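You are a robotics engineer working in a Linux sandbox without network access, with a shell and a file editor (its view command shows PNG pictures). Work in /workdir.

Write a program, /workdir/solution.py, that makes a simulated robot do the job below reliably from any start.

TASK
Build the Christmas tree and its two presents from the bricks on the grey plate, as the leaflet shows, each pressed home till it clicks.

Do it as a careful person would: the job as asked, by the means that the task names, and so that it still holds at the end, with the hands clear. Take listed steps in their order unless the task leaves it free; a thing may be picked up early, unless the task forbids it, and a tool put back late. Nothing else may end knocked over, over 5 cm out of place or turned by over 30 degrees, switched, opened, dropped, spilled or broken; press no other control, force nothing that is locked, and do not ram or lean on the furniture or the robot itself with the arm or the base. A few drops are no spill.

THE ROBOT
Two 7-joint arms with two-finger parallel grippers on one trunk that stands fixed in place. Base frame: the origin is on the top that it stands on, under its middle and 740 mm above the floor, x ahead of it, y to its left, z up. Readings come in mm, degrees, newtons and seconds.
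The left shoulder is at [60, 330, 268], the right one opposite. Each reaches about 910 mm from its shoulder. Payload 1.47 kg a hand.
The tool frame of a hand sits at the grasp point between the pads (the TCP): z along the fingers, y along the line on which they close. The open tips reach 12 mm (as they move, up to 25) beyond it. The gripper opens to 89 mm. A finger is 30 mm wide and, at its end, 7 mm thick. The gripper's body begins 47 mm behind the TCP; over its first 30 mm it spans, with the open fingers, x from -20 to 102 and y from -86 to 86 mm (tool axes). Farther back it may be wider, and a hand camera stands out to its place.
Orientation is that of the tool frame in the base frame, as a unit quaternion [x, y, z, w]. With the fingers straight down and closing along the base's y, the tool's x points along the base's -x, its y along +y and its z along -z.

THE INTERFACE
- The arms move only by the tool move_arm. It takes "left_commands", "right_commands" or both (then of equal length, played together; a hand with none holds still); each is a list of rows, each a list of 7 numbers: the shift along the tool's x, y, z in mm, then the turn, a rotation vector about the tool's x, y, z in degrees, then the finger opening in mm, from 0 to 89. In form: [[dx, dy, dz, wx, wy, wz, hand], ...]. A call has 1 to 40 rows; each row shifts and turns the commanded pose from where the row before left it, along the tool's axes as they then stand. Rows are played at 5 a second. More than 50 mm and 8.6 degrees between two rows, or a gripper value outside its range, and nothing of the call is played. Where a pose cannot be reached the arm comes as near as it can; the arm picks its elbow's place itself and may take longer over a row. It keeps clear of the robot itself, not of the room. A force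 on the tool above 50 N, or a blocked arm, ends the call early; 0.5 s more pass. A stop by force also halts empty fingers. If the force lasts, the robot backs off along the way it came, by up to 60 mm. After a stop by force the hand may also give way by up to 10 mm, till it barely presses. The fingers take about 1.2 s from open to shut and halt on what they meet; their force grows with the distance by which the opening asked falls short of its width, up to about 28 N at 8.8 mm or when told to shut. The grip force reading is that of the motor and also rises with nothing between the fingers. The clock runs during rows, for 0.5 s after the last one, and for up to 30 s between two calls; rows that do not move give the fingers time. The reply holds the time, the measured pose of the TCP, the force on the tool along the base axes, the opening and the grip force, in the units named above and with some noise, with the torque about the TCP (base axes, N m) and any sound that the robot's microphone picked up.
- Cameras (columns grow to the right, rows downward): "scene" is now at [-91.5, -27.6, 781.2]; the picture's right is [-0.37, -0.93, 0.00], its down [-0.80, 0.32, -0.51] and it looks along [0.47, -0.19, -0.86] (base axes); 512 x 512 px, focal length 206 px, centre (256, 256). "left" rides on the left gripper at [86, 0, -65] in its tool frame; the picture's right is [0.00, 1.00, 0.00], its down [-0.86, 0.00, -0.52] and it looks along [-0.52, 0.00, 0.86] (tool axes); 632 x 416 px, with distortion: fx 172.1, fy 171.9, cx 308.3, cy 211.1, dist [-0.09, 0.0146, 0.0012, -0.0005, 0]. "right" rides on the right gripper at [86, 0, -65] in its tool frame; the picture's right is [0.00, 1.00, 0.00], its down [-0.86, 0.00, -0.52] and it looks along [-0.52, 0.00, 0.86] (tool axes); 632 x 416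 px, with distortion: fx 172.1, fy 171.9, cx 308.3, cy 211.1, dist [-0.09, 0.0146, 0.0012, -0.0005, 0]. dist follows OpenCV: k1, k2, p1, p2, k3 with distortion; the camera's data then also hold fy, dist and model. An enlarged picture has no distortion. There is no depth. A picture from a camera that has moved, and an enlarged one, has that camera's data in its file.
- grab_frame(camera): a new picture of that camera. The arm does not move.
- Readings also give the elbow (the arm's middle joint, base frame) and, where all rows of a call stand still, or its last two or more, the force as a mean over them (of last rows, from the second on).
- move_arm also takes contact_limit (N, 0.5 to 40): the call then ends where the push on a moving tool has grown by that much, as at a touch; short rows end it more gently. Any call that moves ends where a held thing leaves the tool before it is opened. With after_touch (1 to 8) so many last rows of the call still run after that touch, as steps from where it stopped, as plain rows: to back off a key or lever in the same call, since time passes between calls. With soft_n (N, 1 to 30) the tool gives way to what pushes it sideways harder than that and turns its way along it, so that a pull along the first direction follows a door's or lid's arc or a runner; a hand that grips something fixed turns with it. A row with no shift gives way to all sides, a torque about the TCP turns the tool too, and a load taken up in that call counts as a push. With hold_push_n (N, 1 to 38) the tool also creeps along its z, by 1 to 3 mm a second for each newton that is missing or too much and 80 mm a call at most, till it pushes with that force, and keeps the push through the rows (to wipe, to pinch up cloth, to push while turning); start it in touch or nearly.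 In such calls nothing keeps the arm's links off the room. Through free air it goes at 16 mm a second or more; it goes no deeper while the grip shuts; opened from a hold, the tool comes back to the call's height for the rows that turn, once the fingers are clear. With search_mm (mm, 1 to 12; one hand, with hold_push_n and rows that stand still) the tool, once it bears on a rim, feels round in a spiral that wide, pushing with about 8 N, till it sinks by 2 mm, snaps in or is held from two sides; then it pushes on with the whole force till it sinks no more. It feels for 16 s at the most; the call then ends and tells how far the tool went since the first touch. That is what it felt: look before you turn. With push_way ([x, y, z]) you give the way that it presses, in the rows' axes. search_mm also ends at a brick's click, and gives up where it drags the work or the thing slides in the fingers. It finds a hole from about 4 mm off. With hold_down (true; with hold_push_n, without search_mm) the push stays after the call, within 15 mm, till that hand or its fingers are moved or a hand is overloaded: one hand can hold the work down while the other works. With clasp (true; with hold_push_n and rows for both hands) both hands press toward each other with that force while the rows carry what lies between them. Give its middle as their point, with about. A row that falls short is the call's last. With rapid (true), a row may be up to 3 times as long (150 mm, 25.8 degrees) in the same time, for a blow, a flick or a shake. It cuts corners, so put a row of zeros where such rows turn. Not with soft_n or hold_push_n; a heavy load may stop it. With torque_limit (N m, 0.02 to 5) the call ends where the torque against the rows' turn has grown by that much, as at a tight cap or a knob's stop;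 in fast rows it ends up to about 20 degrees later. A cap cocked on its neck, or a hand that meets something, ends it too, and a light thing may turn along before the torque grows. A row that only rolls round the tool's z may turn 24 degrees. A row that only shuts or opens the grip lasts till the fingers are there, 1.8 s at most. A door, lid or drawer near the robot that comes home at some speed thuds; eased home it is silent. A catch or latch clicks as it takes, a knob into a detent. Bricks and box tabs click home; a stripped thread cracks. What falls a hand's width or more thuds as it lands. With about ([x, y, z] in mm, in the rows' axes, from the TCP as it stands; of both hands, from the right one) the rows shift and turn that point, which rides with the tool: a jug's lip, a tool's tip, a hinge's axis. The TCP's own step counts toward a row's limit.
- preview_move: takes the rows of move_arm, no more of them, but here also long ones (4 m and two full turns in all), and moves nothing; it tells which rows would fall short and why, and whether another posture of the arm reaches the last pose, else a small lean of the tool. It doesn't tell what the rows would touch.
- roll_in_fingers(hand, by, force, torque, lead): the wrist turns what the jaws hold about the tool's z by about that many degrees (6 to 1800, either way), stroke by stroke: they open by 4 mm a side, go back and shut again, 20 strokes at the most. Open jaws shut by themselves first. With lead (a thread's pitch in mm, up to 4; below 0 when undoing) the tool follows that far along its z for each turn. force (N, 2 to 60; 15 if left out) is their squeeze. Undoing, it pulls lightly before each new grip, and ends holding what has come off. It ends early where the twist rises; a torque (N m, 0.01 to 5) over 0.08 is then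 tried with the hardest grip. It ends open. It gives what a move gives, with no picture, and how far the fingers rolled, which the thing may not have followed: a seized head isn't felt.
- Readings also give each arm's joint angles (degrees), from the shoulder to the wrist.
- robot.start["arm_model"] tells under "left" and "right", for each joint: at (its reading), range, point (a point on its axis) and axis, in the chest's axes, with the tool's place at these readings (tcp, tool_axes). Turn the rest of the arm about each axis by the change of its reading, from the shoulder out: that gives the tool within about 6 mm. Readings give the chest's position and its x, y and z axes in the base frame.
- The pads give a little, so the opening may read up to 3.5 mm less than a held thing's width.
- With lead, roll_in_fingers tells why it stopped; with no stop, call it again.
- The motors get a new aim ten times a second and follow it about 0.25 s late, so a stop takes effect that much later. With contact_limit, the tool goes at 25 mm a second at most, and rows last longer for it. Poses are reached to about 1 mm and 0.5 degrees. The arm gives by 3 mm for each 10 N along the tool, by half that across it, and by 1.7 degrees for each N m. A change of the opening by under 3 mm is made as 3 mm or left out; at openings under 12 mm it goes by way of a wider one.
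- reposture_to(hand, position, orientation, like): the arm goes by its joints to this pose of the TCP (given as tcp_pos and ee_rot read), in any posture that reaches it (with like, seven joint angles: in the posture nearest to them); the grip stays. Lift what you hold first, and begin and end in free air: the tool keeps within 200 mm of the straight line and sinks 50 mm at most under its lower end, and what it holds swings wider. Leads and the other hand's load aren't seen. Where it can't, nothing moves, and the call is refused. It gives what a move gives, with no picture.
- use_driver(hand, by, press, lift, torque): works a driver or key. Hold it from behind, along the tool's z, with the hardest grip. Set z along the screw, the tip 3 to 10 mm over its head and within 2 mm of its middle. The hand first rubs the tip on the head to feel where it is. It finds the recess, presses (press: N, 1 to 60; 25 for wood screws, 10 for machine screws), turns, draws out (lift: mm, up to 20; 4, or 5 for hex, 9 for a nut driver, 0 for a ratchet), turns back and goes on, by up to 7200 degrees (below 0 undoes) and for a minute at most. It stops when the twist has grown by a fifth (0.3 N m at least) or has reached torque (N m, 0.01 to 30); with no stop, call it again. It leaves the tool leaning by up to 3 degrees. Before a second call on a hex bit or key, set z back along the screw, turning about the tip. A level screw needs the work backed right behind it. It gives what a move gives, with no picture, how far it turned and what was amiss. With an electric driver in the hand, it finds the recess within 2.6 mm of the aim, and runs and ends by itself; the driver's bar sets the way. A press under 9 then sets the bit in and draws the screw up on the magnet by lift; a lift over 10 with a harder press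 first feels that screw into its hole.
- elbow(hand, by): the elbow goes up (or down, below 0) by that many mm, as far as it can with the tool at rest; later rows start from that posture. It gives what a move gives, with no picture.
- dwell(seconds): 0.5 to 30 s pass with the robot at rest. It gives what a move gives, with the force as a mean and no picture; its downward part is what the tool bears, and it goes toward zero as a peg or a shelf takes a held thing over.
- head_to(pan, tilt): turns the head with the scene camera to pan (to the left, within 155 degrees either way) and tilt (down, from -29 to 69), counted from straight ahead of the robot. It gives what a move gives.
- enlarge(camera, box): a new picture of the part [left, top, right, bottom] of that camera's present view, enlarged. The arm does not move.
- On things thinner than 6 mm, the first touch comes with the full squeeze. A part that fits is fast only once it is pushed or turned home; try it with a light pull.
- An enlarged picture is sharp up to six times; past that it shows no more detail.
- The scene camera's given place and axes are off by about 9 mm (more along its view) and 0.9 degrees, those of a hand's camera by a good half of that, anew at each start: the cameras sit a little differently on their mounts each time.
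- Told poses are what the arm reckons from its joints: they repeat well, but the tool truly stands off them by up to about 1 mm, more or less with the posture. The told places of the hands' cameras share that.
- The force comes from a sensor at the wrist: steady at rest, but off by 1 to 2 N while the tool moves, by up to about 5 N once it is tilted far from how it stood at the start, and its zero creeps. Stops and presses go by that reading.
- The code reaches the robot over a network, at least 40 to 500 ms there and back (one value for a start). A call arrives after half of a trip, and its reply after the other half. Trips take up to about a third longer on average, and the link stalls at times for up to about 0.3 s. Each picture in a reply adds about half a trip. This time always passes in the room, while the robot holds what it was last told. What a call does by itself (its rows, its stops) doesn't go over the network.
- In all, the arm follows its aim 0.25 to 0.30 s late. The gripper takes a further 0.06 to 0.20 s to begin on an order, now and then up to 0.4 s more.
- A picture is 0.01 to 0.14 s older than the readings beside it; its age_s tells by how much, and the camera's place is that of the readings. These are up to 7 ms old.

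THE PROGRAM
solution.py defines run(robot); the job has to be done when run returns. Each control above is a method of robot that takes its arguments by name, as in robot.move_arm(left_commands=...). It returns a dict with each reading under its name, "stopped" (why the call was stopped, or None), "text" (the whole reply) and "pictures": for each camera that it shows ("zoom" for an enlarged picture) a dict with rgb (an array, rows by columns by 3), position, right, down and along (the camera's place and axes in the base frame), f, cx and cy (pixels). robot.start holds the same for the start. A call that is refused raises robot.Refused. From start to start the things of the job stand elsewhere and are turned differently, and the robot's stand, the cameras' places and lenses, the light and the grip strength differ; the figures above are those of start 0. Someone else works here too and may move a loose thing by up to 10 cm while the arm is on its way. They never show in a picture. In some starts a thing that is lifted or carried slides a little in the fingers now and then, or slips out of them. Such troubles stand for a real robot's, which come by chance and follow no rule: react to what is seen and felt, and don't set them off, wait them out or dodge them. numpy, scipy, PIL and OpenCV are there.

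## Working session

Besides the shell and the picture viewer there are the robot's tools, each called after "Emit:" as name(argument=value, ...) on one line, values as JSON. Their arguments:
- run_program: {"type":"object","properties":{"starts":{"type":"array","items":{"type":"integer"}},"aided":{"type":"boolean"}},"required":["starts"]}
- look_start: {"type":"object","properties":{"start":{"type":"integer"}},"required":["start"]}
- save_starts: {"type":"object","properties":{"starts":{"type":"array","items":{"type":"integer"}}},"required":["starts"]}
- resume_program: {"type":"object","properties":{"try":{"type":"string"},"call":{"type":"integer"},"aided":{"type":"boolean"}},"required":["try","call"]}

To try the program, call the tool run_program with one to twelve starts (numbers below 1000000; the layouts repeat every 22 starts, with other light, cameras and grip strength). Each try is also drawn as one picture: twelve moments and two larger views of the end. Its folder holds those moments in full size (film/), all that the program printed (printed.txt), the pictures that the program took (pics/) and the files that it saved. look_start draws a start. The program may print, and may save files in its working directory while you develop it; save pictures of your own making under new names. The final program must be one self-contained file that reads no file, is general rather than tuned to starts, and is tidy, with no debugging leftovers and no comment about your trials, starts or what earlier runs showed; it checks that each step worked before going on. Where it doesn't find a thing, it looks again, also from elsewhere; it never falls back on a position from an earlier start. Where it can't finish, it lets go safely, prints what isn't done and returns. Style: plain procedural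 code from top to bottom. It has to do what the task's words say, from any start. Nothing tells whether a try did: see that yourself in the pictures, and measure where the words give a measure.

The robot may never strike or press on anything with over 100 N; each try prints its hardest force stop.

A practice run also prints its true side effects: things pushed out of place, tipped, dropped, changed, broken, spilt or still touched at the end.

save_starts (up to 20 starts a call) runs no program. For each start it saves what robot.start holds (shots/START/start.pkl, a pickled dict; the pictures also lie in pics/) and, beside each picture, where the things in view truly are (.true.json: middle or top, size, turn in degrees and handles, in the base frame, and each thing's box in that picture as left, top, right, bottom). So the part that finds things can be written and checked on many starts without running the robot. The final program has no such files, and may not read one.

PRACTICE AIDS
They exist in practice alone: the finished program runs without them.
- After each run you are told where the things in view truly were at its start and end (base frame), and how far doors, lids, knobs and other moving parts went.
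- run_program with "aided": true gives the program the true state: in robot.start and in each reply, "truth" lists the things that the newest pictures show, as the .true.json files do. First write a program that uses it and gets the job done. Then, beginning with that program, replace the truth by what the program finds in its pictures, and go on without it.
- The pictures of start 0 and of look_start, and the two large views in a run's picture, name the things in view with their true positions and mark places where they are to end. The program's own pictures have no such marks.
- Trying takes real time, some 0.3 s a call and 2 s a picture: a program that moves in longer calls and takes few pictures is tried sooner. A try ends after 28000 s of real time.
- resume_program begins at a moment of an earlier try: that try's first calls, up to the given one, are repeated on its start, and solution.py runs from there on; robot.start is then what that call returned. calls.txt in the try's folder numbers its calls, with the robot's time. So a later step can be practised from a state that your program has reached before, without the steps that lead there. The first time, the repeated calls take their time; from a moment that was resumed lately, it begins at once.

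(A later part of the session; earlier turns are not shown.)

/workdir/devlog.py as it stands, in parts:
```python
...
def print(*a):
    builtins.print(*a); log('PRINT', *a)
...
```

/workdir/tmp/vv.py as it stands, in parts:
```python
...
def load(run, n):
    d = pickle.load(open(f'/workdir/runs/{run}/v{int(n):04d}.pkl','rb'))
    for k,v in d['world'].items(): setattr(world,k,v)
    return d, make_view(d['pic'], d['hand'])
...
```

Emit:
run_program(starts=[146,147,148,149,150,151,152,153,154,155,156,157])

```text
start 146: the program ran to its end; ended at 658 s after 403 calls; force stops 0; side effects: none; picture: runs/038_start146/film.png
truly, at the start (base frame, mm): grey base plate middle [506.0, 82.0, 15.0], turned 90.0 degrees; red two-by-four brick middle [566.0, -290.0, 12.0], turned -75.0 degrees; green two-by-six brick middle [661.0, 309.0, 19.0], turned 66.0 degrees; orange two-by-two brick middle [467.0, -69.0, 22.0], turned -119.0 degrees; green two-by-two sloped brick middle [588.0, -57.0, 22.0], turned 64.0 degrees; green two-by-two sloped brick middle [632.0, -146.0, 22.0], turned -46.0 degrees; green two-by-four brick middle [445.0, 367.0, 22.0], turned 178.0 degrees; green two-by-two sloped brick middle [498.0, 215.0, 22.0], turned 87.0 degrees; green two-by-two sloped brick middle [431.0, 213.0, 22.0], turned -88.0 degrees; green two-by-two brick middle [472.0, -206.0, 22.0], turned -1.0 degrees; yellow round brick middle [504.0, -291.0, 12.0], turned -14.0 degrees; blue two-by-two brick middle [572.0, 349.0, 22.0], turned -87.0 degrees; red two-by-two brick middle [531.0, -14.0, 22.0], turned 94.0 degrees; brick board middle [505.0, 80.0, 5.0], turned 90.0 degrees; brick tree leaflet middle [182.0, -13.0, 133.0], turned 91.0 degrees
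truly, at the end (base frame, mm): grey base plate middle [509.0, 80.0, 15.0], turned 90.0 degrees; red two-by-four brick middle [493.0, 80.0, 28.0], turned -90.0 degrees; green two-by-six brick middle [493.0, 80.0, 47.0], turned 90.0 degrees; orange two-by-two brick middle [494.0, 80.0, 67.0], turned -90.0 degrees; green two-by-two sloped brick middle [494.0, 96.0, 105.0], turned 90.0 degrees; green two-by-two sloped brick middle [494.0, 64.0, 105.0], turned -90.0 degrees; green two-by-four brick middle [494.0, 80.0, 86.0], turned 90.0 degrees; green two-by-two sloped brick middle [494.0, 112.0, 67.0], turned 90.0 degrees; green two-by-two sloped brick middle [494.0, 48.0, 67.0], turned -90.0 degrees; green two-by-two brick middle [494.0, 80.0, 124.0], turned 0.0 degrees; yellow round brick middle [494.0, 80.0, 143.0], turned 90.0 degrees; blue two-by-two brick middle [541.0, 32.0, 28.0], turned -90.0 degrees; red two-by-two brick middle [541.0, 128.0, 28.0], turned 180.0 degrees
Trouble with the red 2x4 brick: it found no way there; nothing moved.

start 147: the program ran to its end; ended at 590 s after 374 calls; force stops 0; side effects: none; picture: runs/038_start147/film.png
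truly, at the start (base frame, mm): grey base plate middle [518.0, 206.0, 15.0], turned 180.0 degrees; red two-by-four brick middle [864.0, 151.0, 17.0], turned 93.0 degrees; green two-by-six brick middle [351.0, 271.0, 22.0], turned -179.0 degrees; orange two-by-two brick middle [667.0, 135.0, 22.0], turned -4.0 degrees; green two-by-two sloped brick middle [662.0, 281.0, 22.0], turned -68.0 degrees; green two-by-two sloped brick middle [723.0, 169.0, 22.0], turned 174.0 degrees; green two-by-four brick middle [300.0, 202.0, 22.0], turned 178.0 degrees; green two-by-two sloped brick middle [385.0, 198.0, 22.0], turned 177.0 degrees; green two-by-two sloped brick middle [387.0, 131.0, 22.0], turned 2.0 degrees; green two-by-two brick middle [897.0, 253.0, 12.0], turned 40.0 degrees; yellow round brick middle [768.0, 245.0, 22.0], turned -23.0 degrees; blue two-by-two brick middle [319.0, 358.0, 19.0], turned 13.0 degrees; red two-by-two brick middle [620.0, 214.0, 22.0], turned 150.0 degrees; brick tree leaflet middle [558.0, -104.0, 133.0], turned -171.0 degrees; brick board middle [520.0, 205.0, 5.0], turned -180.0 degrees
truly, at the end (base frame, mm): grey base plate middle [521.0, 205.0, 15.0], turned -180.0 degrees; red two-by-four brick middle [521.0, 189.0, 28.0], turned 0.0 degrees; green two-by-six brick middle [521.0, 189.0, 47.0], turned -180.0 degrees; orange two-by-two brick middle [521.0, 189.0, 67.0], turned 0.0 degrees; green two-by-two sloped brick middle [553.0, 189.0, 66.0], turned 1.0 degrees; green two-by-two sloped brick middle [505.0, 189.0, 105.0], turned -180.0 degrees; green two-by-four brick middle [521.0, 189.0, 86.0], turned 0.0 degrees; green two-by-two sloped brick middle [489.0, 189.0, 67.0], turned -180.0 degrees; green two-by-two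 sloped brick middle [537.0, 189.0, 105.0], turned 0.0 degrees; green two-by-two brick middle [521.0, 189.0, 124.0], turned 90.0 degrees; yellow round brick middle [521.0, 189.0, 144.0], turned 0.0 degrees; blue two-by-two brick middle [569.0, 237.0, 28.0], turned 0.0 degrees; red two-by-two brick middle [473.0, 237.0, 28.0], turned -90.0 degrees
Trouble with the green slope brick: the fingers did not close on the brick.

start 148: the program ran to its end; ended at 738 s after 454 calls; force stops 0; side effects: none; picture: runs/038_start148/film.png
truly, at the start (base frame, mm): grey base plate middle [506.0, 82.0, 15.0], turned 90.0 degrees; red two-by-four brick middle [514.0, -237.0, 22.0], turned -91.0 degrees; green two-by-six brick middle [634.0, 261.0, 22.0], turned 103.0 degrees; orange two-by-two brick middle [461.0, -105.0, 22.0], turned -30.0 degrees; green two-by-two sloped brick middle [548.0, -22.0, 22.0], turned -16.0 degrees; green two-by-two sloped brick middle [625.0, -147.0, 22.0], turned 55.0 degrees; green two-by-four brick middle [660.0, 364.0, 19.0], turned -142.0 degrees; green two-by-two sloped brick middle [498.0, 215.0, 22.0], turned 87.0 degrees; green two-by-two sloped brick middle [431.0, 213.0, 22.0], turned -88.0 degrees; green two-by-two brick middle [619.0, -282.0, 12.0], turned -146.0 degrees; yellow round brick middle [453.0, -225.0, 22.0], turned 27.0 degrees; blue two-by-two brick middle [460.0, 371.0, 22.0], turned -109.0 degrees; red two-by-two brick middle [527.0, -124.0, 22.0], turned -103.0 degrees; brick board middle [505.0, 80.0, 5.0], turned 90.0 degrees; brick tree leaflet middle [194.0, -17.0, 133.0], turned 99.0 degrees
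truly, at the end (base frame, mm): grey base plate middle [508.0, 81.0, 15.0], turned 89.0 degrees; red two-by-four brick middle [492.0, 81.0, 28.0], turned -91.0 degrees; green two-by-six brick middle [492.0, 81.0, 47.0], turned 89.0 degrees; orange two-by-two brick middle [492.0, 81.0, 67.0], turned -1.0 degrees; green two-by-two sloped brick middle [493.0, 113.0, 67.0], turned 89.0 degrees; green two-by-two sloped brick middle [492.0, 65.0, 105.0], turned -91.0 degrees; green two-by-four brick middle [492.0, 81.0, 86.0], turned -91.0 degrees; green two-by-two sloped brick middle [491.0, 49.0, 67.0], turned -91.0 degrees; green two-by-two sloped brick middle [493.0, 97.0, 105.0], turned 89.0 degrees; green two-by-two brick middle [492.0, 81.0, 124.0], turned 179.0 degrees; yellow round brick middle [492.0, 81.0, 144.0], turned 89.0 degrees; blue two-by-two brick middle [539.0, 32.0, 28.0], turned 179.0 degrees; red two-by-two brick middle [541.0, 128.0, 28.0], turned -2.0 degrees
Trouble with the green slope brick: the fingers did not close on the brick.
Trouble with the green slope brick: the fingers did not close on the brick.

start 149: the program ran to its end; ended at 613 s after 402 calls; force stops 0; side effects: none; picture: runs/038_start149/film.png
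truly, at the start (base frame, mm): grey base plate middle [482.0, -206.0, 15.0], turned 0.0 degrees; red two-by-four brick middle [182.0, -203.0, 22.0], turned 168.0 degrees; green two-by-six brick middle [649.0, -271.0, 22.0], turned 1.0 degrees; orange two-by-two brick middle [298.0, -159.0, 22.0], turned -152.0 degrees; green two-by-two sloped brick middle [345.0, -267.0, 22.0], turned -7.0 degrees; green two-by-two sloped brick middle [233.0, -124.0, 22.0], turned 177.0 degrees; green two-by-four brick middle [699.0, -202.0, 22.0], turned -2.0 degrees; green two-by-two sloped brick middle [615.0, -198.0, 22.0], turned -3.0 degrees; green two-by-two sloped brick middle [613.0, -131.0, 22.0], turned -178.0 degrees; green two-by-two brick middle [116.0, -216.0, 12.0], turned 6.0 degrees; yellow round brick middle [124.0, -139.0, 12.0], turned 104.0 degrees; blue two-by-two brick middle [678.0, -373.0, 12.0], turned -76.0 degrees; red two-by-two brick middle [445.0, -299.0, 22.0], turned -175.0 degrees; brick tree leaflet middle [578.0, 121.0, 133.0], turned -7.0 degrees; brick board middle [480.0, -205.0, 5.0], turned 0.0 degrees
truly, at the end (base frame, mm): grey base plate middle [483.0, -206.0, 15.0], turned -2.0 degrees; red two-by-four brick middle [483.0, -191.0, 28.0], turned 178.0 degrees; green two-by-six brick middle [483.0, -191.0, 47.0], turned -2.0 degrees; orange two-by-two brick middle [484.0, -190.0, 67.0], turned 178.0 degrees; green two-by-two sloped brick middle [451.0, -189.0, 67.0], turned 178.0 degrees; green two-by-two sloped brick middle [468.0, -190.0, 105.0], turned 178.0 degrees; green two-by-four brick middle [484.0, -191.0, 86.0], turned -2.0 degrees; green two-by-two sloped brick middle [515.0, -192.0, 67.0], turned -2.0 degrees; green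 two-by-two sloped brick middle [500.0, -191.0, 105.0], turned -2.0 degrees; green two-by-two brick middle [484.0, -191.0, 124.0], turned -2.0 degrees; yellow round brick middle [484.0, -191.0, 143.0], turned 89.0 degrees; blue two-by-two brick middle [434.0, -237.0, 28.0], turned -92.0 degrees; red two-by-two brick middle [530.0, -240.0, 28.0], turned 88.0 degrees
Trouble with the green slope brick: the arm did not arrive: stopped (right hand): the held thing left the tool; the commanded pose is now the measured one.

start 150: the program ran to its end; ended at 593 s after 443 calls; force stops 0; side effects: none; picture: runs/038_start150/film.png
truly, at the start (base frame, mm): grey base plate middle [482.0, -206.0, 15.0], turned 0.0 degrees; red two-by-four brick middle [156.0, -128.0, 22.0], turned 94.0 degrees; green two-by-six brick middle [688.0, -326.0, 22.0], turned -10.0 degrees; orange two-by-two brick middle [315.0, -325.0, 22.0], turned -102.0 degrees; green two-by-two sloped brick middle [328.0, -213.0, 22.0], turned -64.0 degrees; green two-by-two sloped brick middle [265.0, -133.0, 22.0], turned -178.0 degrees; green two-by-four brick middle [699.0, -202.0, 22.0], turned -2.0 degrees; green two-by-two sloped brick middle [615.0, -198.0, 22.0], turned -3.0 degrees; green two-by-two sloped brick middle [613.0, -131.0, 22.0], turned -178.0 degrees; green two-by-two brick middle [131.0, -231.0, 17.0], turned -52.0 degrees; yellow round brick middle [190.0, -275.0, 22.0], turned 73.0 degrees; blue two-by-two brick middle [773.0, -278.0, 22.0], turned -158.0 degrees; red two-by-two brick middle [270.0, -236.0, 22.0], turned -79.0 degrees; brick tree leaflet middle [538.0, 107.0, 133.0], turned 7.0 degrees; brick board middle [480.0, -205.0, 5.0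], turned 0.0 degrees
truly, at the end (base frame, mm): grey base plate middle [484.0, -204.0, 15.0], turned -1.0 degrees; red two-by-four brick middle [485.0, -188.0, 28.0], turned -1.0 degrees; green two-by-six brick middle [485.0, -189.0, 47.0], turned -1.0 degrees; orange two-by-two brick middle [485.0, -189.0, 67.0], turned -91.0 degrees; green two-by-two sloped brick middle [501.0, -189.0, 105.0], turned -1.0 degrees; green two-by-two sloped brick middle [469.0, -188.0, 105.0], turned 179.0 degrees; green two-by-four brick middle [485.0, -189.0, 86.0], turned -1.0 degrees; green two-by-two sloped brick middle [517.0, -189.0, 67.0], turned -1.0 degrees; green two-by-two sloped brick middle [453.0, -188.0, 67.0], turned 179.0 degrees; green two-by-two brick middle [485.0, -189.0, 124.0], turned -1.0 degrees; yellow round brick middle [485.0, -189.0, 143.0], turned 89.0 degrees; blue two-by-two brick middle [436.0, -236.0, 28.0], turned 179.0 degrees; red two-by-two brick middle [532.0, -237.0, 28.0], turned 179.0 degrees
Trouble with the red 2x4 brick: the fingers did not close on the brick.

start 151: the program ran to its end; ended at 554 s after 406 calls; force stops 0; side effects: none; picture: runs/038_start151/film.png
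truly, at the start (base frame, mm): grey base plate middle [506.0, 82.0, 15.0], turned 90.0 degrees; red two-by-four brick middle [466.0, -205.0, 22.0], turned 14.0 degrees; green two-by-six brick middle [571.0, 249.0, 22.0], turned 91.0 degrees; orange two-by-two brick middle [434.0, -67.0, 22.0], turned -94.0 degrees; green two-by-two sloped brick middle [542.0, -67.0, 22.0], turned -135.0 degrees; green two-by-two sloped brick middle [602.0, -131.0, 22.0], turned 174.0 degrees; green two-by-four brick middle [669.0, 266.0, 12.0], turned 98.0 degrees; green two-by-two sloped brick middle [498.0, 215.0, 22.0], turned 87.0 degrees; green two-by-two sloped brick middle [431.0, 213.0, 22.0], turned -88.0 degrees; green two-by-two brick middle [539.0, -271.0, 16.0], turned 76.0 degrees; yellow round brick middle [396.0, -272.0, 12.0], turned 48.0 degrees; blue two-by-two brick middle [514.0, 368.0, 22.0], turned -105.0 degrees; red two-by-two brick middle [552.0, -141.0, 22.0], turned 5.0 degrees; brick board middle [505.0, 80.0, 5.0], turned 90.0 degrees; brick tree leaflet middle [198.0, 16.0, 133.0], turned 82.0 degrees
truly, at the end (base frame, mm): grey base plate middle [508.0, 80.0, 15.0], turned 90.0 degrees; red two-by-four brick middle [492.0, 80.0, 28.0], turned 90.0 degrees; green two-by-six brick middle [492.0, 80.0, 47.0], turned 90.0 degrees; orange two-by-two brick middle [492.0, 80.0, 67.0], turned -90.0 degrees; green two-by-two sloped brick middle [492.0, 96.0, 105.0], turned 90.0 degrees; green two-by-two sloped brick middle [492.0, 64.0, 105.0], turned -90.0 degrees; green two-by-four brick middle [492.0, 80.0, 86.0], turned 90.0 degrees; green two-by-two sloped brick middle [492.0, 112.0, 67.0], turned 90.0 degrees; green two-by-two sloped brick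 middle [492.0, 48.0, 67.0], turned -91.0 degrees; green two-by-two brick middle [492.0, 80.0, 124.0], turned 89.0 degrees; yellow round brick middle [492.0, 80.0, 143.0], turned 89.0 degrees; blue two-by-two brick middle [539.0, 32.0, 28.0], turned -90.0 degrees; red two-by-two brick middle [540.0, 128.0, 28.0], turned -1.0 degrees
Trouble with the red 2x2 brick: lifting the brick failed: stopped in row 4 (left hand): the held thing left the tool; the commanded pose is now the measured one.

start 152: the program ran to its end; ended at 515 s after 375 calls; force stops 0; side effects: none; picture: runs/038_start152/film.png
truly, at the start (base frame, mm): grey base plate middle [518.0, 206.0, 15.0], turned 180.0 degrees; red two-by-four brick middle [829.0, 324.0, 22.0], turned -70.0 degrees; green two-by-six brick middle [358.0, 351.0, 21.0], turned -51.0 degrees; orange two-by-two brick middle [670.0, 69.0, 22.0], turned -170.0 degrees; green two-by-two sloped brick middle [616.0, 291.0, 22.0], turned 97.0 degrees; green two-by-two sloped brick middle [735.0, 133.0, 22.0], turned 2.0 degrees; green two-by-four brick middle [237.0, 186.0, 22.0], turned 61.0 degrees; green two-by-two sloped brick middle [385.0, 198.0, 22.0], turned 177.0 degrees; green two-by-two sloped brick middle [387.0, 131.0, 22.0], turned 2.0 degrees; green two-by-two brick middle [876.0, 120.0, 12.0], turned 85.0 degrees; yellow round brick middle [770.0, 249.0, 22.0], turned 98.0 degrees; blue two-by-two brick middle [257.0, 303.0, 22.0], turned -113.0 degrees; red two-by-two brick middle [697.0, 208.0, 22.0], turned -104.0 degrees; brick tree leaflet middle [490.0, -105.0, 133.0], turned -175.0 degrees; brick board middle [520.0, 205.0, 5.0], turned -180.0 degrees
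truly, at the end (base frame, mm): grey base plate middle [519.0, 206.0, 15.0], turned 179.0 degrees; red two-by-four brick middle [519.0, 190.0, 28.0], turned -1.0 degrees; green two-by-six brick middle [519.0, 190.0, 47.0], turned 179.0 degrees; orange two-by-two brick middle [519.0, 190.0, 67.0], turned 179.0 degrees; green two-by-two sloped brick middle [487.0, 191.0, 67.0], turned 179.0 degrees; green two-by-two sloped brick middle [535.0, 190.0, 105.0], turned -1.0 degrees; green two-by-four brick middle [519.0, 190.0, 86.0], turned 179.0 degrees; green two-by-two sloped brick middle [551.0, 190.0, 67.0], turned -1.0 degrees; green two-by-two sloped brick middle [503.0, 190.0, 105.0], turned 179.0 degrees; green two-by-two brick middle [519.0, 190.0, 124.0], turned 89.0 degrees; yellow round brick middle [519.0, 190.0, 143.0], turned 89.0 degrees; blue two-by-two brick middle [568.0, 237.0, 28.0], turned -1.0 degrees; red two-by-two brick middle [472.0, 239.0, 28.0], turned -1.0 degrees

start 153: the program ran to its end; ended at 649 s after 419 calls; force stops 0; side effects: none; picture: runs/038_start153/film.png
truly, at the start (base frame, mm): grey base plate middle [482.0, -206.0, 15.0], turned 0.0 degrees; red two-by-four brick middle [121.0, -126.0, 17.0], turned -27.0 degrees; green two-by-six brick middle [649.0, -271.0, 22.0], turned 1.0 degrees; orange two-by-two brick middle [333.0, -46.0, 17.0], turned -128.0 degrees; green two-by-two sloped brick middle [252.0, -287.0, 22.0], turned 79.0 degrees; green two-by-two sloped brick middle [265.0, -133.0, 22.0], turned -178.0 degrees; green two-by-four brick middle [699.0, -202.0, 22.0], turned -2.0 degrees; green two-by-two sloped brick middle [615.0, -198.0, 22.0], turned -3.0 degrees; green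 two-by-two sloped brick middle [613.0, -131.0, 22.0], turned -178.0 degrees; green two-by-two brick middle [183.0, -325.0, 22.0], turned -127.0 degrees; yellow round brick middle [233.0, -200.0, 22.0], turned 148.0 degrees; blue two-by-two brick middle [663.0, -360.0, 18.0], turned -70.0 degrees; red two-by-two brick middle [363.0, -238.0, 22.0], turned 153.0 degrees; brick tree leaflet middle [414.0, 115.0, 133.0], turned 2.0 degrees; brick board middle [480.0, -205.0, 5.0], turned 0.0 degrees
truly, at the end (base frame, mm): grey base plate middle [484.0, -205.0, 15.0], turned -1.0 degrees; red two-by-four brick middle [484.0, -189.0, 28.0], turned 179.0 degrees; green two-by-six brick middle [484.0, -189.0, 47.0], turned -1.0 degrees; orange two-by-two brick middle [484.0, -189.0, 67.0], turned 179.0 degrees; green two-by-two sloped brick middle [468.0, -189.0, 105.0], turned 179.0 degrees; green two-by-two sloped brick middle [500.0, -190.0, 105.0], turned -1.0 degrees; green two-by-four brick middle [484.0, -189.0, 86.0], turned -1.0 degrees; green two-by-two sloped brick middle [516.0, -190.0, 67.0], turned -1.0 degrees; green two-by-two sloped brick middle [452.0, -189.0, 67.0], turned 179.0 degrees; green two-by-two brick middle [484.0, -190.0, 124.0], turned -91.0 degrees; yellow round brick middle [484.0, -190.0, 143.0], turned 89.0 degrees; blue two-by-two brick middle [435.0, -236.0, 28.0], turned -91.0 degrees; red two-by-two brick middle [531.0, -238.0, 28.0], turned 89.0 degrees
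Trouble with the green slope brick: the fingers did not close on the brick.

start 154: the program ran to its end; ended at 469 s after 335 calls; force stops 0; side effects: none; picture: runs/038_start154/film.png
truly, at the start (base frame, mm): grey base plate middle [482.0, -206.0, 15.0], turned 0.0 degrees; red two-by-four brick middle [191.0, -154.0, 22.0], turned 75.0 degrees; green two-by-six brick middle [636.0, -318.0, 22.0], turned -4.0 degrees; orange two-by-two brick middle [333.0, -135.0, 22.0], turned 176.0 degrees; green two-by-two sloped brick middle [326.0, -202.0, 22.0], turned -55.0 degrees; green two-by-two sloped brick middle [265.0, -133.0, 22.0], turned -178.0 degrees; green two-by-four brick middle [699.0, -202.0, 22.0], turned -2.0 degrees; green two-by-two sloped brick middle [615.0, -198.0, 22.0], turned -3.0 degrees; green two-by-two sloped brick middle [613.0, -131.0, 22.0], turned -178.0 degrees; green two-by-two brick middle [102.0, -122.0, 12.0], turned -70.0 degrees; yellow round brick middle [216.0, -334.0, 22.0], turned -159.0 degrees; blue two-by-two brick middle [782.0, -297.0, 22.0], turned 117.0 degrees; red two-by-two brick middle [380.0, -260.0, 22.0], turned 101.0 degrees; brick tree leaflet middle [535.0, 104.0, 133.0], turned 11.0 degrees; brick board middle [480.0, -205.0, 5.0], turned 0.0 degrees
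truly, at the end (base frame, mm): grey base plate middle [484.0, -204.0, 15.0], turned -1.0 degrees; red two-by-four brick middle [484.0, -188.0, 28.0], turned -1.0 degrees; green two-by-six brick middle [484.0, -188.0, 47.0], turned -1.0 degrees; orange two-by-two brick middle [484.0, -188.0, 67.0], turned 179.0 degrees; green two-by-two sloped brick middle [500.0, -188.0, 105.0], turned -1.0 degrees; green two-by-two sloped brick middle [468.0, -188.0, 105.0], turned 179.0 degrees; green two-by-four brick middle [484.0, -188.0, 86.0], turned -1.0 degrees; green two-by-two sloped brick middle [516.0, -189.0, 67.0], turned -1.0 degrees; green two-by-two sloped brick middle [452.0, -188.0, 66.0], turned 179.0 degrees; green two-by-two brick middle [484.0, -188.0, 124.0], turned -91.0 degrees; yellow round brick middle [484.0, -188.0, 143.0], turned 179.0 degrees; blue two-by-two brick middle [435.0, -236.0, 28.0], turned 179.0 degrees; red two-by-two brick middle [531.0, -237.0, 28.0], turned -1.0 degrees

start 155: the program ran to its end; ended at 513 s after 364 calls; force stops 0; side effects: none; picture: runs/038_start155/film.png
truly, at the start (base frame, mm): grey base plate middle [483.0, -209.0, 15.0], turned 0.0 degrees; red two-by-four brick middle [214.0, -209.0, 22.0], turned 1.0 degrees; green two-by-six brick middle [691.0, -370.0, 18.0], turned -21.0 degrees; orange two-by-two brick middle [332.0, -92.0, 22.0], turned 146.0 degrees; green two-by-two sloped brick middle [316.0, -225.0, 22.0], turned -128.0 degrees; green two-by-two sloped brick middle [289.0, -154.0, 22.0], turned 59.0 degrees; green two-by-four brick middle [701.0, -202.0, 22.0], turned -2.0 degrees; green two-by-two sloped brick middle [617.0, -199.0, 22.0], turned -2.0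 degrees; green two-by-two sloped brick middle [613.0, -132.0, 22.0], turned -177.0 degrees; green two-by-two brick middle [187.0, -303.0, 22.0], turned 160.0 degrees; yellow round brick middle [137.0, -237.0, 17.0], turned -127.0 degrees; blue two-by-two brick middle [781.0, -214.0, 22.0], turned 71.0 degrees; red two-by-two brick middle [267.0, -278.0, 22.0], turned -177.0 degrees; brick tree leaflet middle [447.0, 104.0, 133.0], turned 2.0 degrees; brick board middle [482.0, -208.0, 5.0], turned 1.0 degrees
truly, at the end (base frame, mm): grey base plate middle [486.0, -206.0, 15.0], turned -1.0 degrees; red two-by-four brick middle [486.0, -190.0, 28.0], turned -1.0 degrees; green two-by-six brick middle [486.0, -190.0, 47.0], turned -1.0 degrees; orange two-by-two brick middle [486.0, -190.0, 67.0], turned 89.0 degrees; green two-by-two sloped brick middle [502.0, -191.0, 105.0], turned -1.0 degrees; green two-by-two sloped brick middle [470.0, -190.0, 105.0], turned 179.0 degrees; green two-by-four brick middle [486.0, -190.0, 86.0], turned -1.0 degrees; green two-by-two sloped brick middle [518.0, -191.0, 67.0], turned -1.0 degrees; green two-by-two sloped brick middle [454.0, -190.0, 66.0], turned 179.0 degrees; green two-by-two brick middle [486.0, -191.0, 124.0], turned 179.0 degrees; yellow round brick middle [486.0, -191.0, 143.0], turned -91.0 degrees; blue two-by-two brick middle [437.0, -237.0, 28.0], turned 179.0 degrees; red two-by-two brick middle [533.0, -239.0, 28.0], turned 89.0 degrees

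start 156: the program ran to its end; ended at 611 s after 399 calls; force stops 0; side effects: none; picture: runs/038_start156/film.png
truly, at the start (base frame, mm): grey base plate middle [601.0, 309.0, 15.0], turned 24.0 degrees; red two-by-four brick middle [768.0, 218.0, 22.0], turned -5.0 degrees; green two-by-six brick middle [214.0, 168.0, 22.0], turned 113.0 degrees; orange two-by-two brick middle [667.0, 135.0, 22.0], turned -4.0 degrees; green two-by-two sloped brick middle [722.0, 270.0, 22.0], turned 174.0 degrees; green two-by-two sloped brick middle [735.0, 133.0, 22.0], turned 2.0 degrees; green two-by-four brick middle [379.0, 353.0, 21.0], turned 124.0 degrees; green two-by-two sloped brick middle [385.0, 198.0, 22.0], turned 177.0 degrees; green two-by-two sloped brick middle [387.0, 131.0, 22.0], turned 2.0 degrees; green two-by-two brick middle [881.0, 265.0, 12.0], turned -74.0 degrees; yellow round brick middle [882.0, 101.0, 12.0], turned -52.0 degrees; blue two-by-two brick middle [238.0, 374.0, 12.0], turned -148.0 degrees; red two-by-two brick middle [590.0, 194.0, 22.0], turned 81.0 degrees; brick tree leaflet middle [593.0, -122.0, 133.0], turned 173.0 degrees; brick board middle [520.0, 205.0, 5.0], turned -180.0 degrees
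truly, at the end (base frame, mm): grey base plate middle [604.0, 309.0, 15.0], turned 25.0 degrees; red two-by-four brick middle [597.0, 323.0, 28.0], turned 25.0 degrees; green two-by-six brick middle [597.0, 323.0, 47.0], turned -155.0 degrees; orange two-by-two brick middle [597.0, 323.0, 67.0], turned 25.0 degrees; green two-by-two sloped brick middle [626.0, 337.0, 67.0], turned 25.0 degrees; green two-by-two sloped brick middle [568.0, 310.0, 66.0], turned -155.0 degrees; green two-by-four brick middle [597.0, 323.0, 86.0], turned -155.0 degrees; green two-by-two sloped brick middle [612.0, 330.0, 105.0], turned 25.0 degrees; green two-by-two sloped brick middle [582.0, 317.0, 105.0], turned -155.0 degrees; green two-by-two brick middle [597.0, 323.0, 124.0], turned -65.0 degrees; yellow round brick middle [597.0, 323.0, 143.0], turned -65.0 degrees; blue two-by-two brick middle [573.0, 260.0, 28.0], turned 24.0 degrees; red two-by-two brick middle [661.0, 300.0, 28.0], turned 114.0 degrees

start 157: the program ran to its end; ended at 588 s after 378 calls; force stops 0; side effects: none; picture: runs/038_start157/film.png
truly, at the start (base frame, mm): grey base plate middle [511.0, 85.0, 15.0], turned 92.0 degrees; red two-by-four brick middle [463.0, -293.0, 12.0], turned -160.0 degrees; green two-by-six brick middle [570.0, 255.0, 22.0], turned 93.0 degrees; orange two-by-two brick middle [508.0, -160.0, 22.0], turned 25.0 degrees; green two-by-two sloped brick middle [522.0, -34.0, 22.0], turned 70.0 degrees; green two-by-two sloped brick middle [447.0, -135.0, 22.0], turned -85.0 degrees; green two-by-four brick middle [664.0, 236.0, 19.0], turned -163.0 degrees; green two-by-two sloped brick middle [498.0, 218.0, 22.0], turned 90.0 degrees;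 green two-by-two sloped brick middle [432.0, 213.0, 22.0], turned -86.0 degrees; green two-by-two brick middle [457.0, -227.0, 22.0], turned -163.0 degrees; yellow round brick middle [533.0, -296.0, 12.0], turned -55.0 degrees; blue two-by-two brick middle [523.0, 385.0, 22.0], turned 52.0 degrees; red two-by-two brick middle [594.0, -103.0, 22.0], turned 42.0 degrees; brick board middle [511.0, 83.0, 5.0], turned 92.0 degrees; brick tree leaflet middle [199.0, -5.0, 133.0], turned 80.0 degrees
truly, at the end (base frame, mm): grey base plate middle [513.0, 82.0, 15.0], turned 93.0 degrees; red two-by-four brick middle [497.0, 82.0, 28.0], turned -87.0 degrees; green two-by-six brick middle [497.0, 82.0, 47.0], turned 93.0 degrees; orange two-by-two brick middle [497.0, 82.0, 67.0], turned 3.0 degrees; green two-by-two sloped brick middle [495.0, 114.0, 67.0], turned 93.0 degrees; green two-by-two sloped brick middle [498.0, 66.0, 105.0], turned -87.0 degrees; green two-by-four brick middle [497.0, 82.0, 86.0], turned 93.0 degrees; green two-by-two sloped brick middle [499.0, 50.0, 67.0], turned -87.0 degrees; green two-by-two sloped brick middle [496.0, 98.0, 105.0], turned 93.0 degrees; green two-by-two brick middle [497.0, 82.0, 124.0], turned -177.0 degrees; yellow round brick middle [497.0, 82.0, 143.0], turned 3.0 degrees; blue two-by-two brick middle [547.0, 36.0, 28.0], turned 3.0 degrees; red two-by-two brick middle [542.0, 132.0, 28.0], turned 3.0 degrees
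```

```bash
cd /workdir && md5sum solution.py && ls runs/038_start148 runs/038_start148/film && ls runs/038_start148/pics | tail -4 && python3 - <<'E'
import cv2,glob,numpy as np
ims=[]
for s in range(146,158):
    p=sorted(glob.glob(f'runs/038_start{s}/pics/*zoom*.png'),key=lambda f:int(f.split('/')[-1].split('_')[0]))[-1]
    im=cv2.resize(cv2.imread(p),(474,312)); cv2.putText(im,str(s),(5,20),0,0.7,(0,255,255),2); ims.append(im)
cv2.imwrite('tmp/ends.png',np.vstack([np.hstack(ims[i:i+3]) for i in range(0,12,3)]))
ims=[]
for s in range(146,158):
    im=cv2.imread(f'runs/038_start{s}/film.png')[600:,120:520]; im=im.copy(); cv2.putText(im,str(s),(5,20),0,0.7,(0,255,255),2); ims.append(im)
cv2.imwrite('tmp/ends2.png',np.vstack([np.hstack(ims[i:i+4]) for i in range(0,12,4)]))
E
for s in $(seq 146 157); do echo "$s: $(cat runs/038_start$s/printed.txt | cut -c1-110 | tr '\n' '|')"; done
```

```text
f49c82333c4c42e385ae2d432f604c04  solution.py
runs/038_start148:
calls.txt
film
film.png
pics
printed.txt
solution.py

runs/038_start148/film:
00_0s.png
01_25s.png
02_52s.png
03_123s.png
04_156s.png
05_197s.png
06_248s.png
07_307s.png
08_383s.png
09_503s.png
10_620s.png
11_738s.png
493_zoom.json
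493_zoom.png
496_zoom.json
496_zoom.png
146: Trouble with the red 2x4 brick: it found no way there; nothing moved.|
147: Trouble with the green slope brick: the fingers did not close on the brick.|
148: Trouble with the green slope brick: the fingers did not close on the brick.|Trouble with the green slope brick: the fingers did not close on the brick.|
149: Trouble with the green slope brick: the arm did not arrive: stopped (right hand): the held thing left the tool|
150: Trouble with the red 2x4 brick: the fingers did not close on the brick.|
151: Trouble with the red 2x2 brick: lifting the brick failed: stopped in row 4 (left hand): the held thing left th|
152: 
153: Trouble with the green slope brick: the fingers did not close on the brick.|
154: 
155: 
156: 
157: 
```

View /workdir/tmp/ends.png

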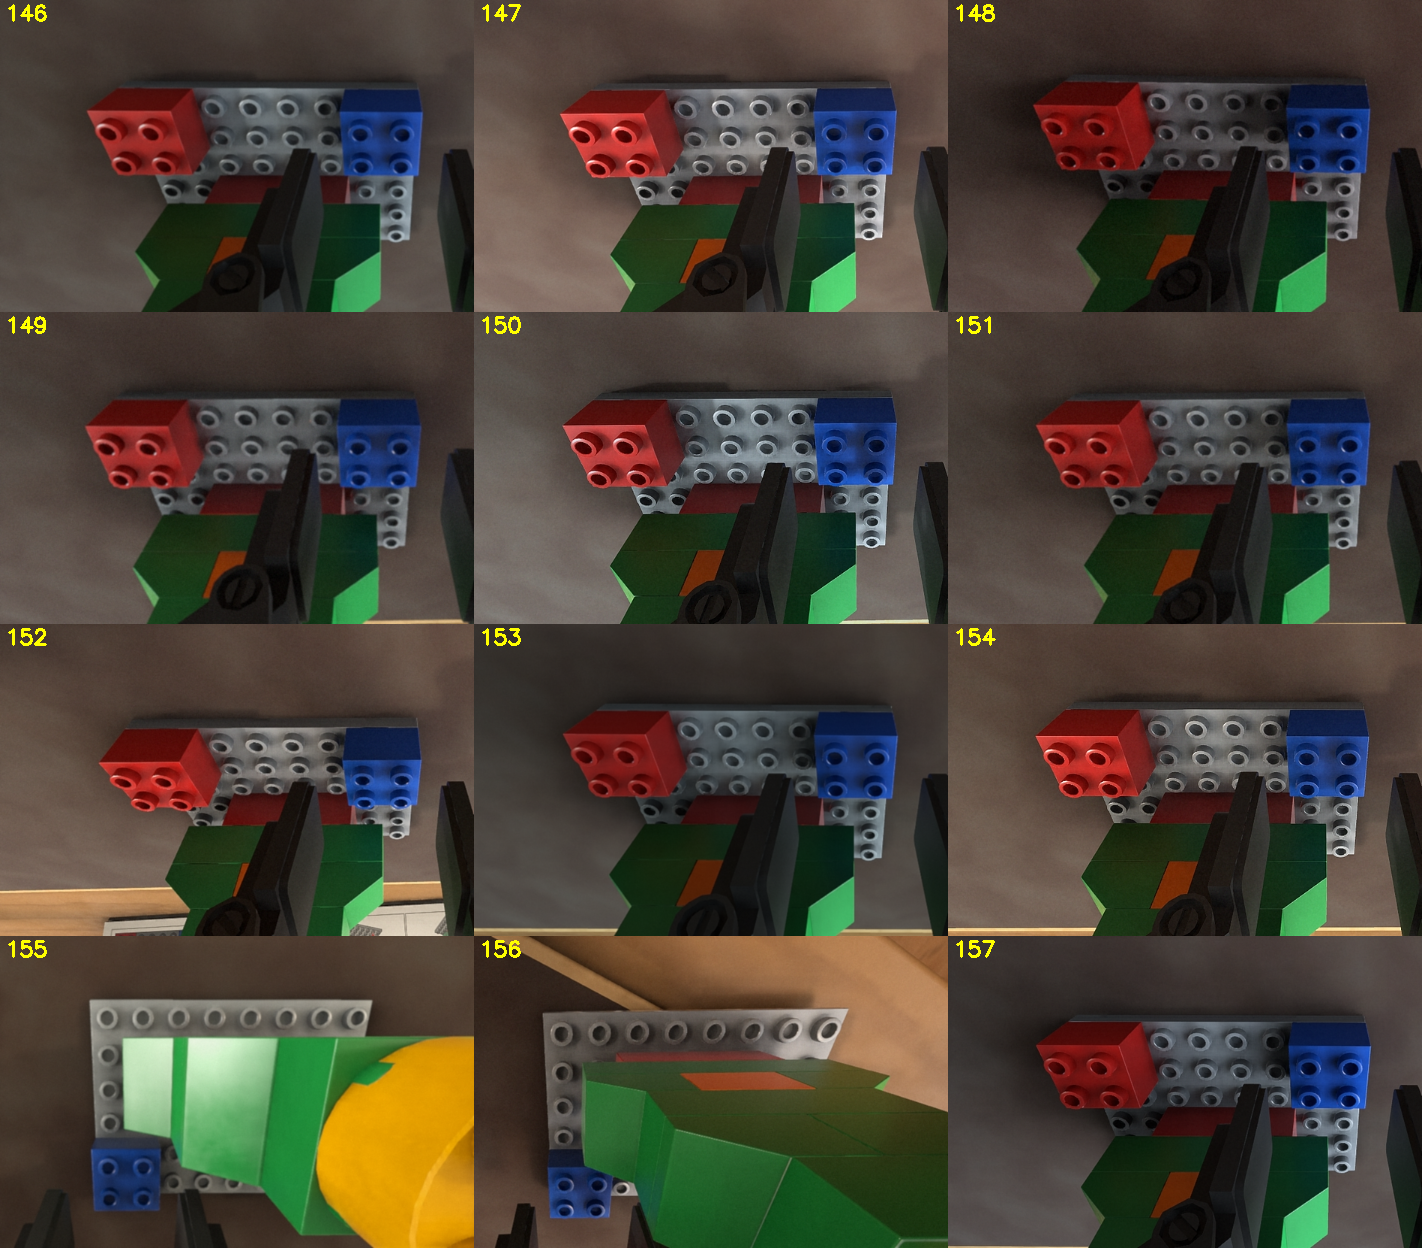

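View /workdir/tmp/ends2.png

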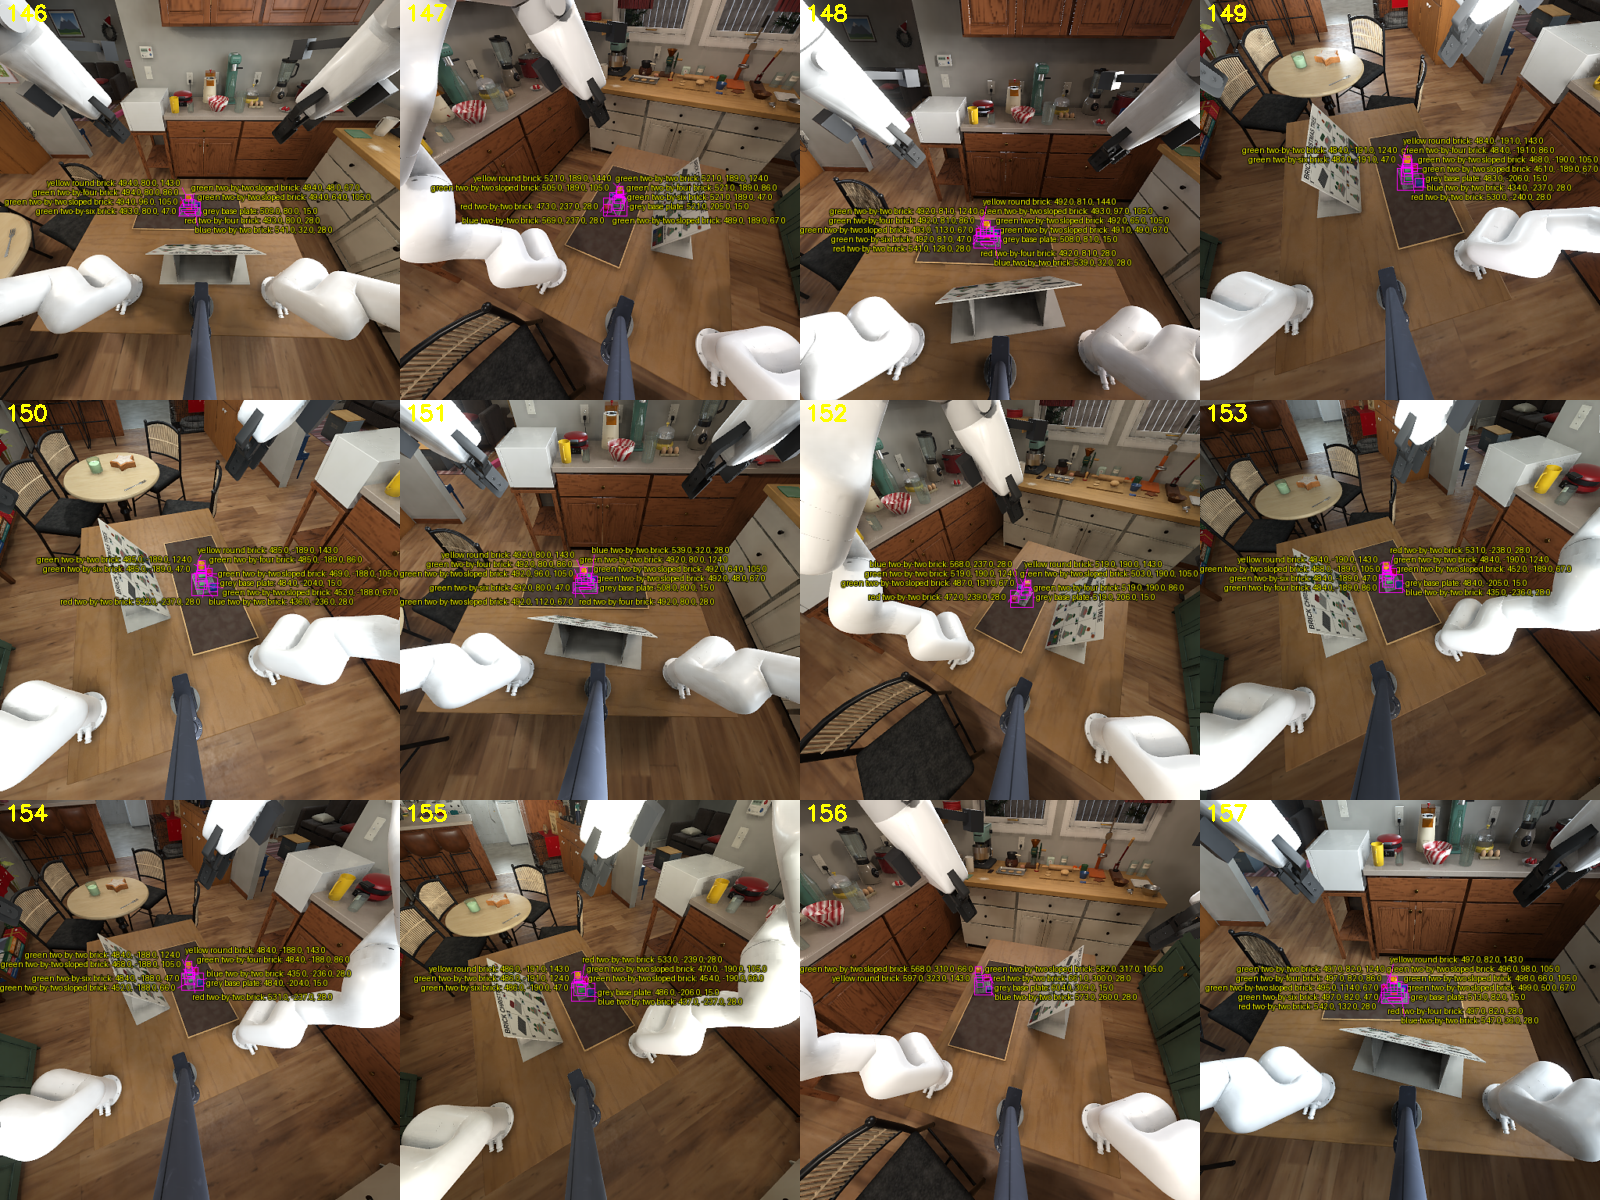

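```bash
cd /workdir && cat > tmp/miss.py <<'E'
import glob,json,cv2,numpy as np,sys
rows=[]
for s in (147,148,150,153):
    d=f'runs/038_start{s}'
    pics=sorted(glob.glob(d+'/pics/*_zoom.png'),key=lambda f:int(f.split('/')[-1].split('_')[0]))
    J=[json.load(open(p[:-4]+'.json')) for p in pics]
    z=np.array([j['position'][2] for j in J])
    starts=[i for i in range(1,len(z)) if z[i]>360 and z[i-1]<260 and i+3<len(z) and np.allclose(J[i]['position'],J[i+3]['position'],atol=2) and i>25]
    print(s,[(pics[i-1].split('/')[-1],np.round(J[i-1]['position'])) for i in starts])
    for i in starts:
        a=cv2.resize(cv2.imread(pics[i-1]),(474,312)); b=cv2.resize(cv2.imread(pics[i]),(474,312))
        prev=[k for k in range(i) if z[k]>360 and (k==0 or not np.allclose(J[k]['position'],J[k-1]['position'],atol=2))][-1]
        c=cv2.resize(cv2.imread(pics[prev]),(474,312))
        for im,t in ((c,'earlier survey'),(a,'last look'),(b,'survey after')): cv2.putText(im,f'{s} {t}',(5,20),0,0.6,(0,255,255),2)
        rows.append(np.hstack([c,a,b]))
cv2.imwrite('tmp/a.png',np.vstack(rows))
E
python3 tmp/miss.py
```

```text
147 [('171_zoom.png', array([479., 134., 167.]))]
148 [('239_zoom.png', array([ 630., -114.,  197.])), ('262_zoom.png', array([636., -15., 111.]))]
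150 [('055_zoom.png', array([147., -16., 148.]))]
153 [('144_zoom.png', array([ 704., -204.,  168.]))]
```

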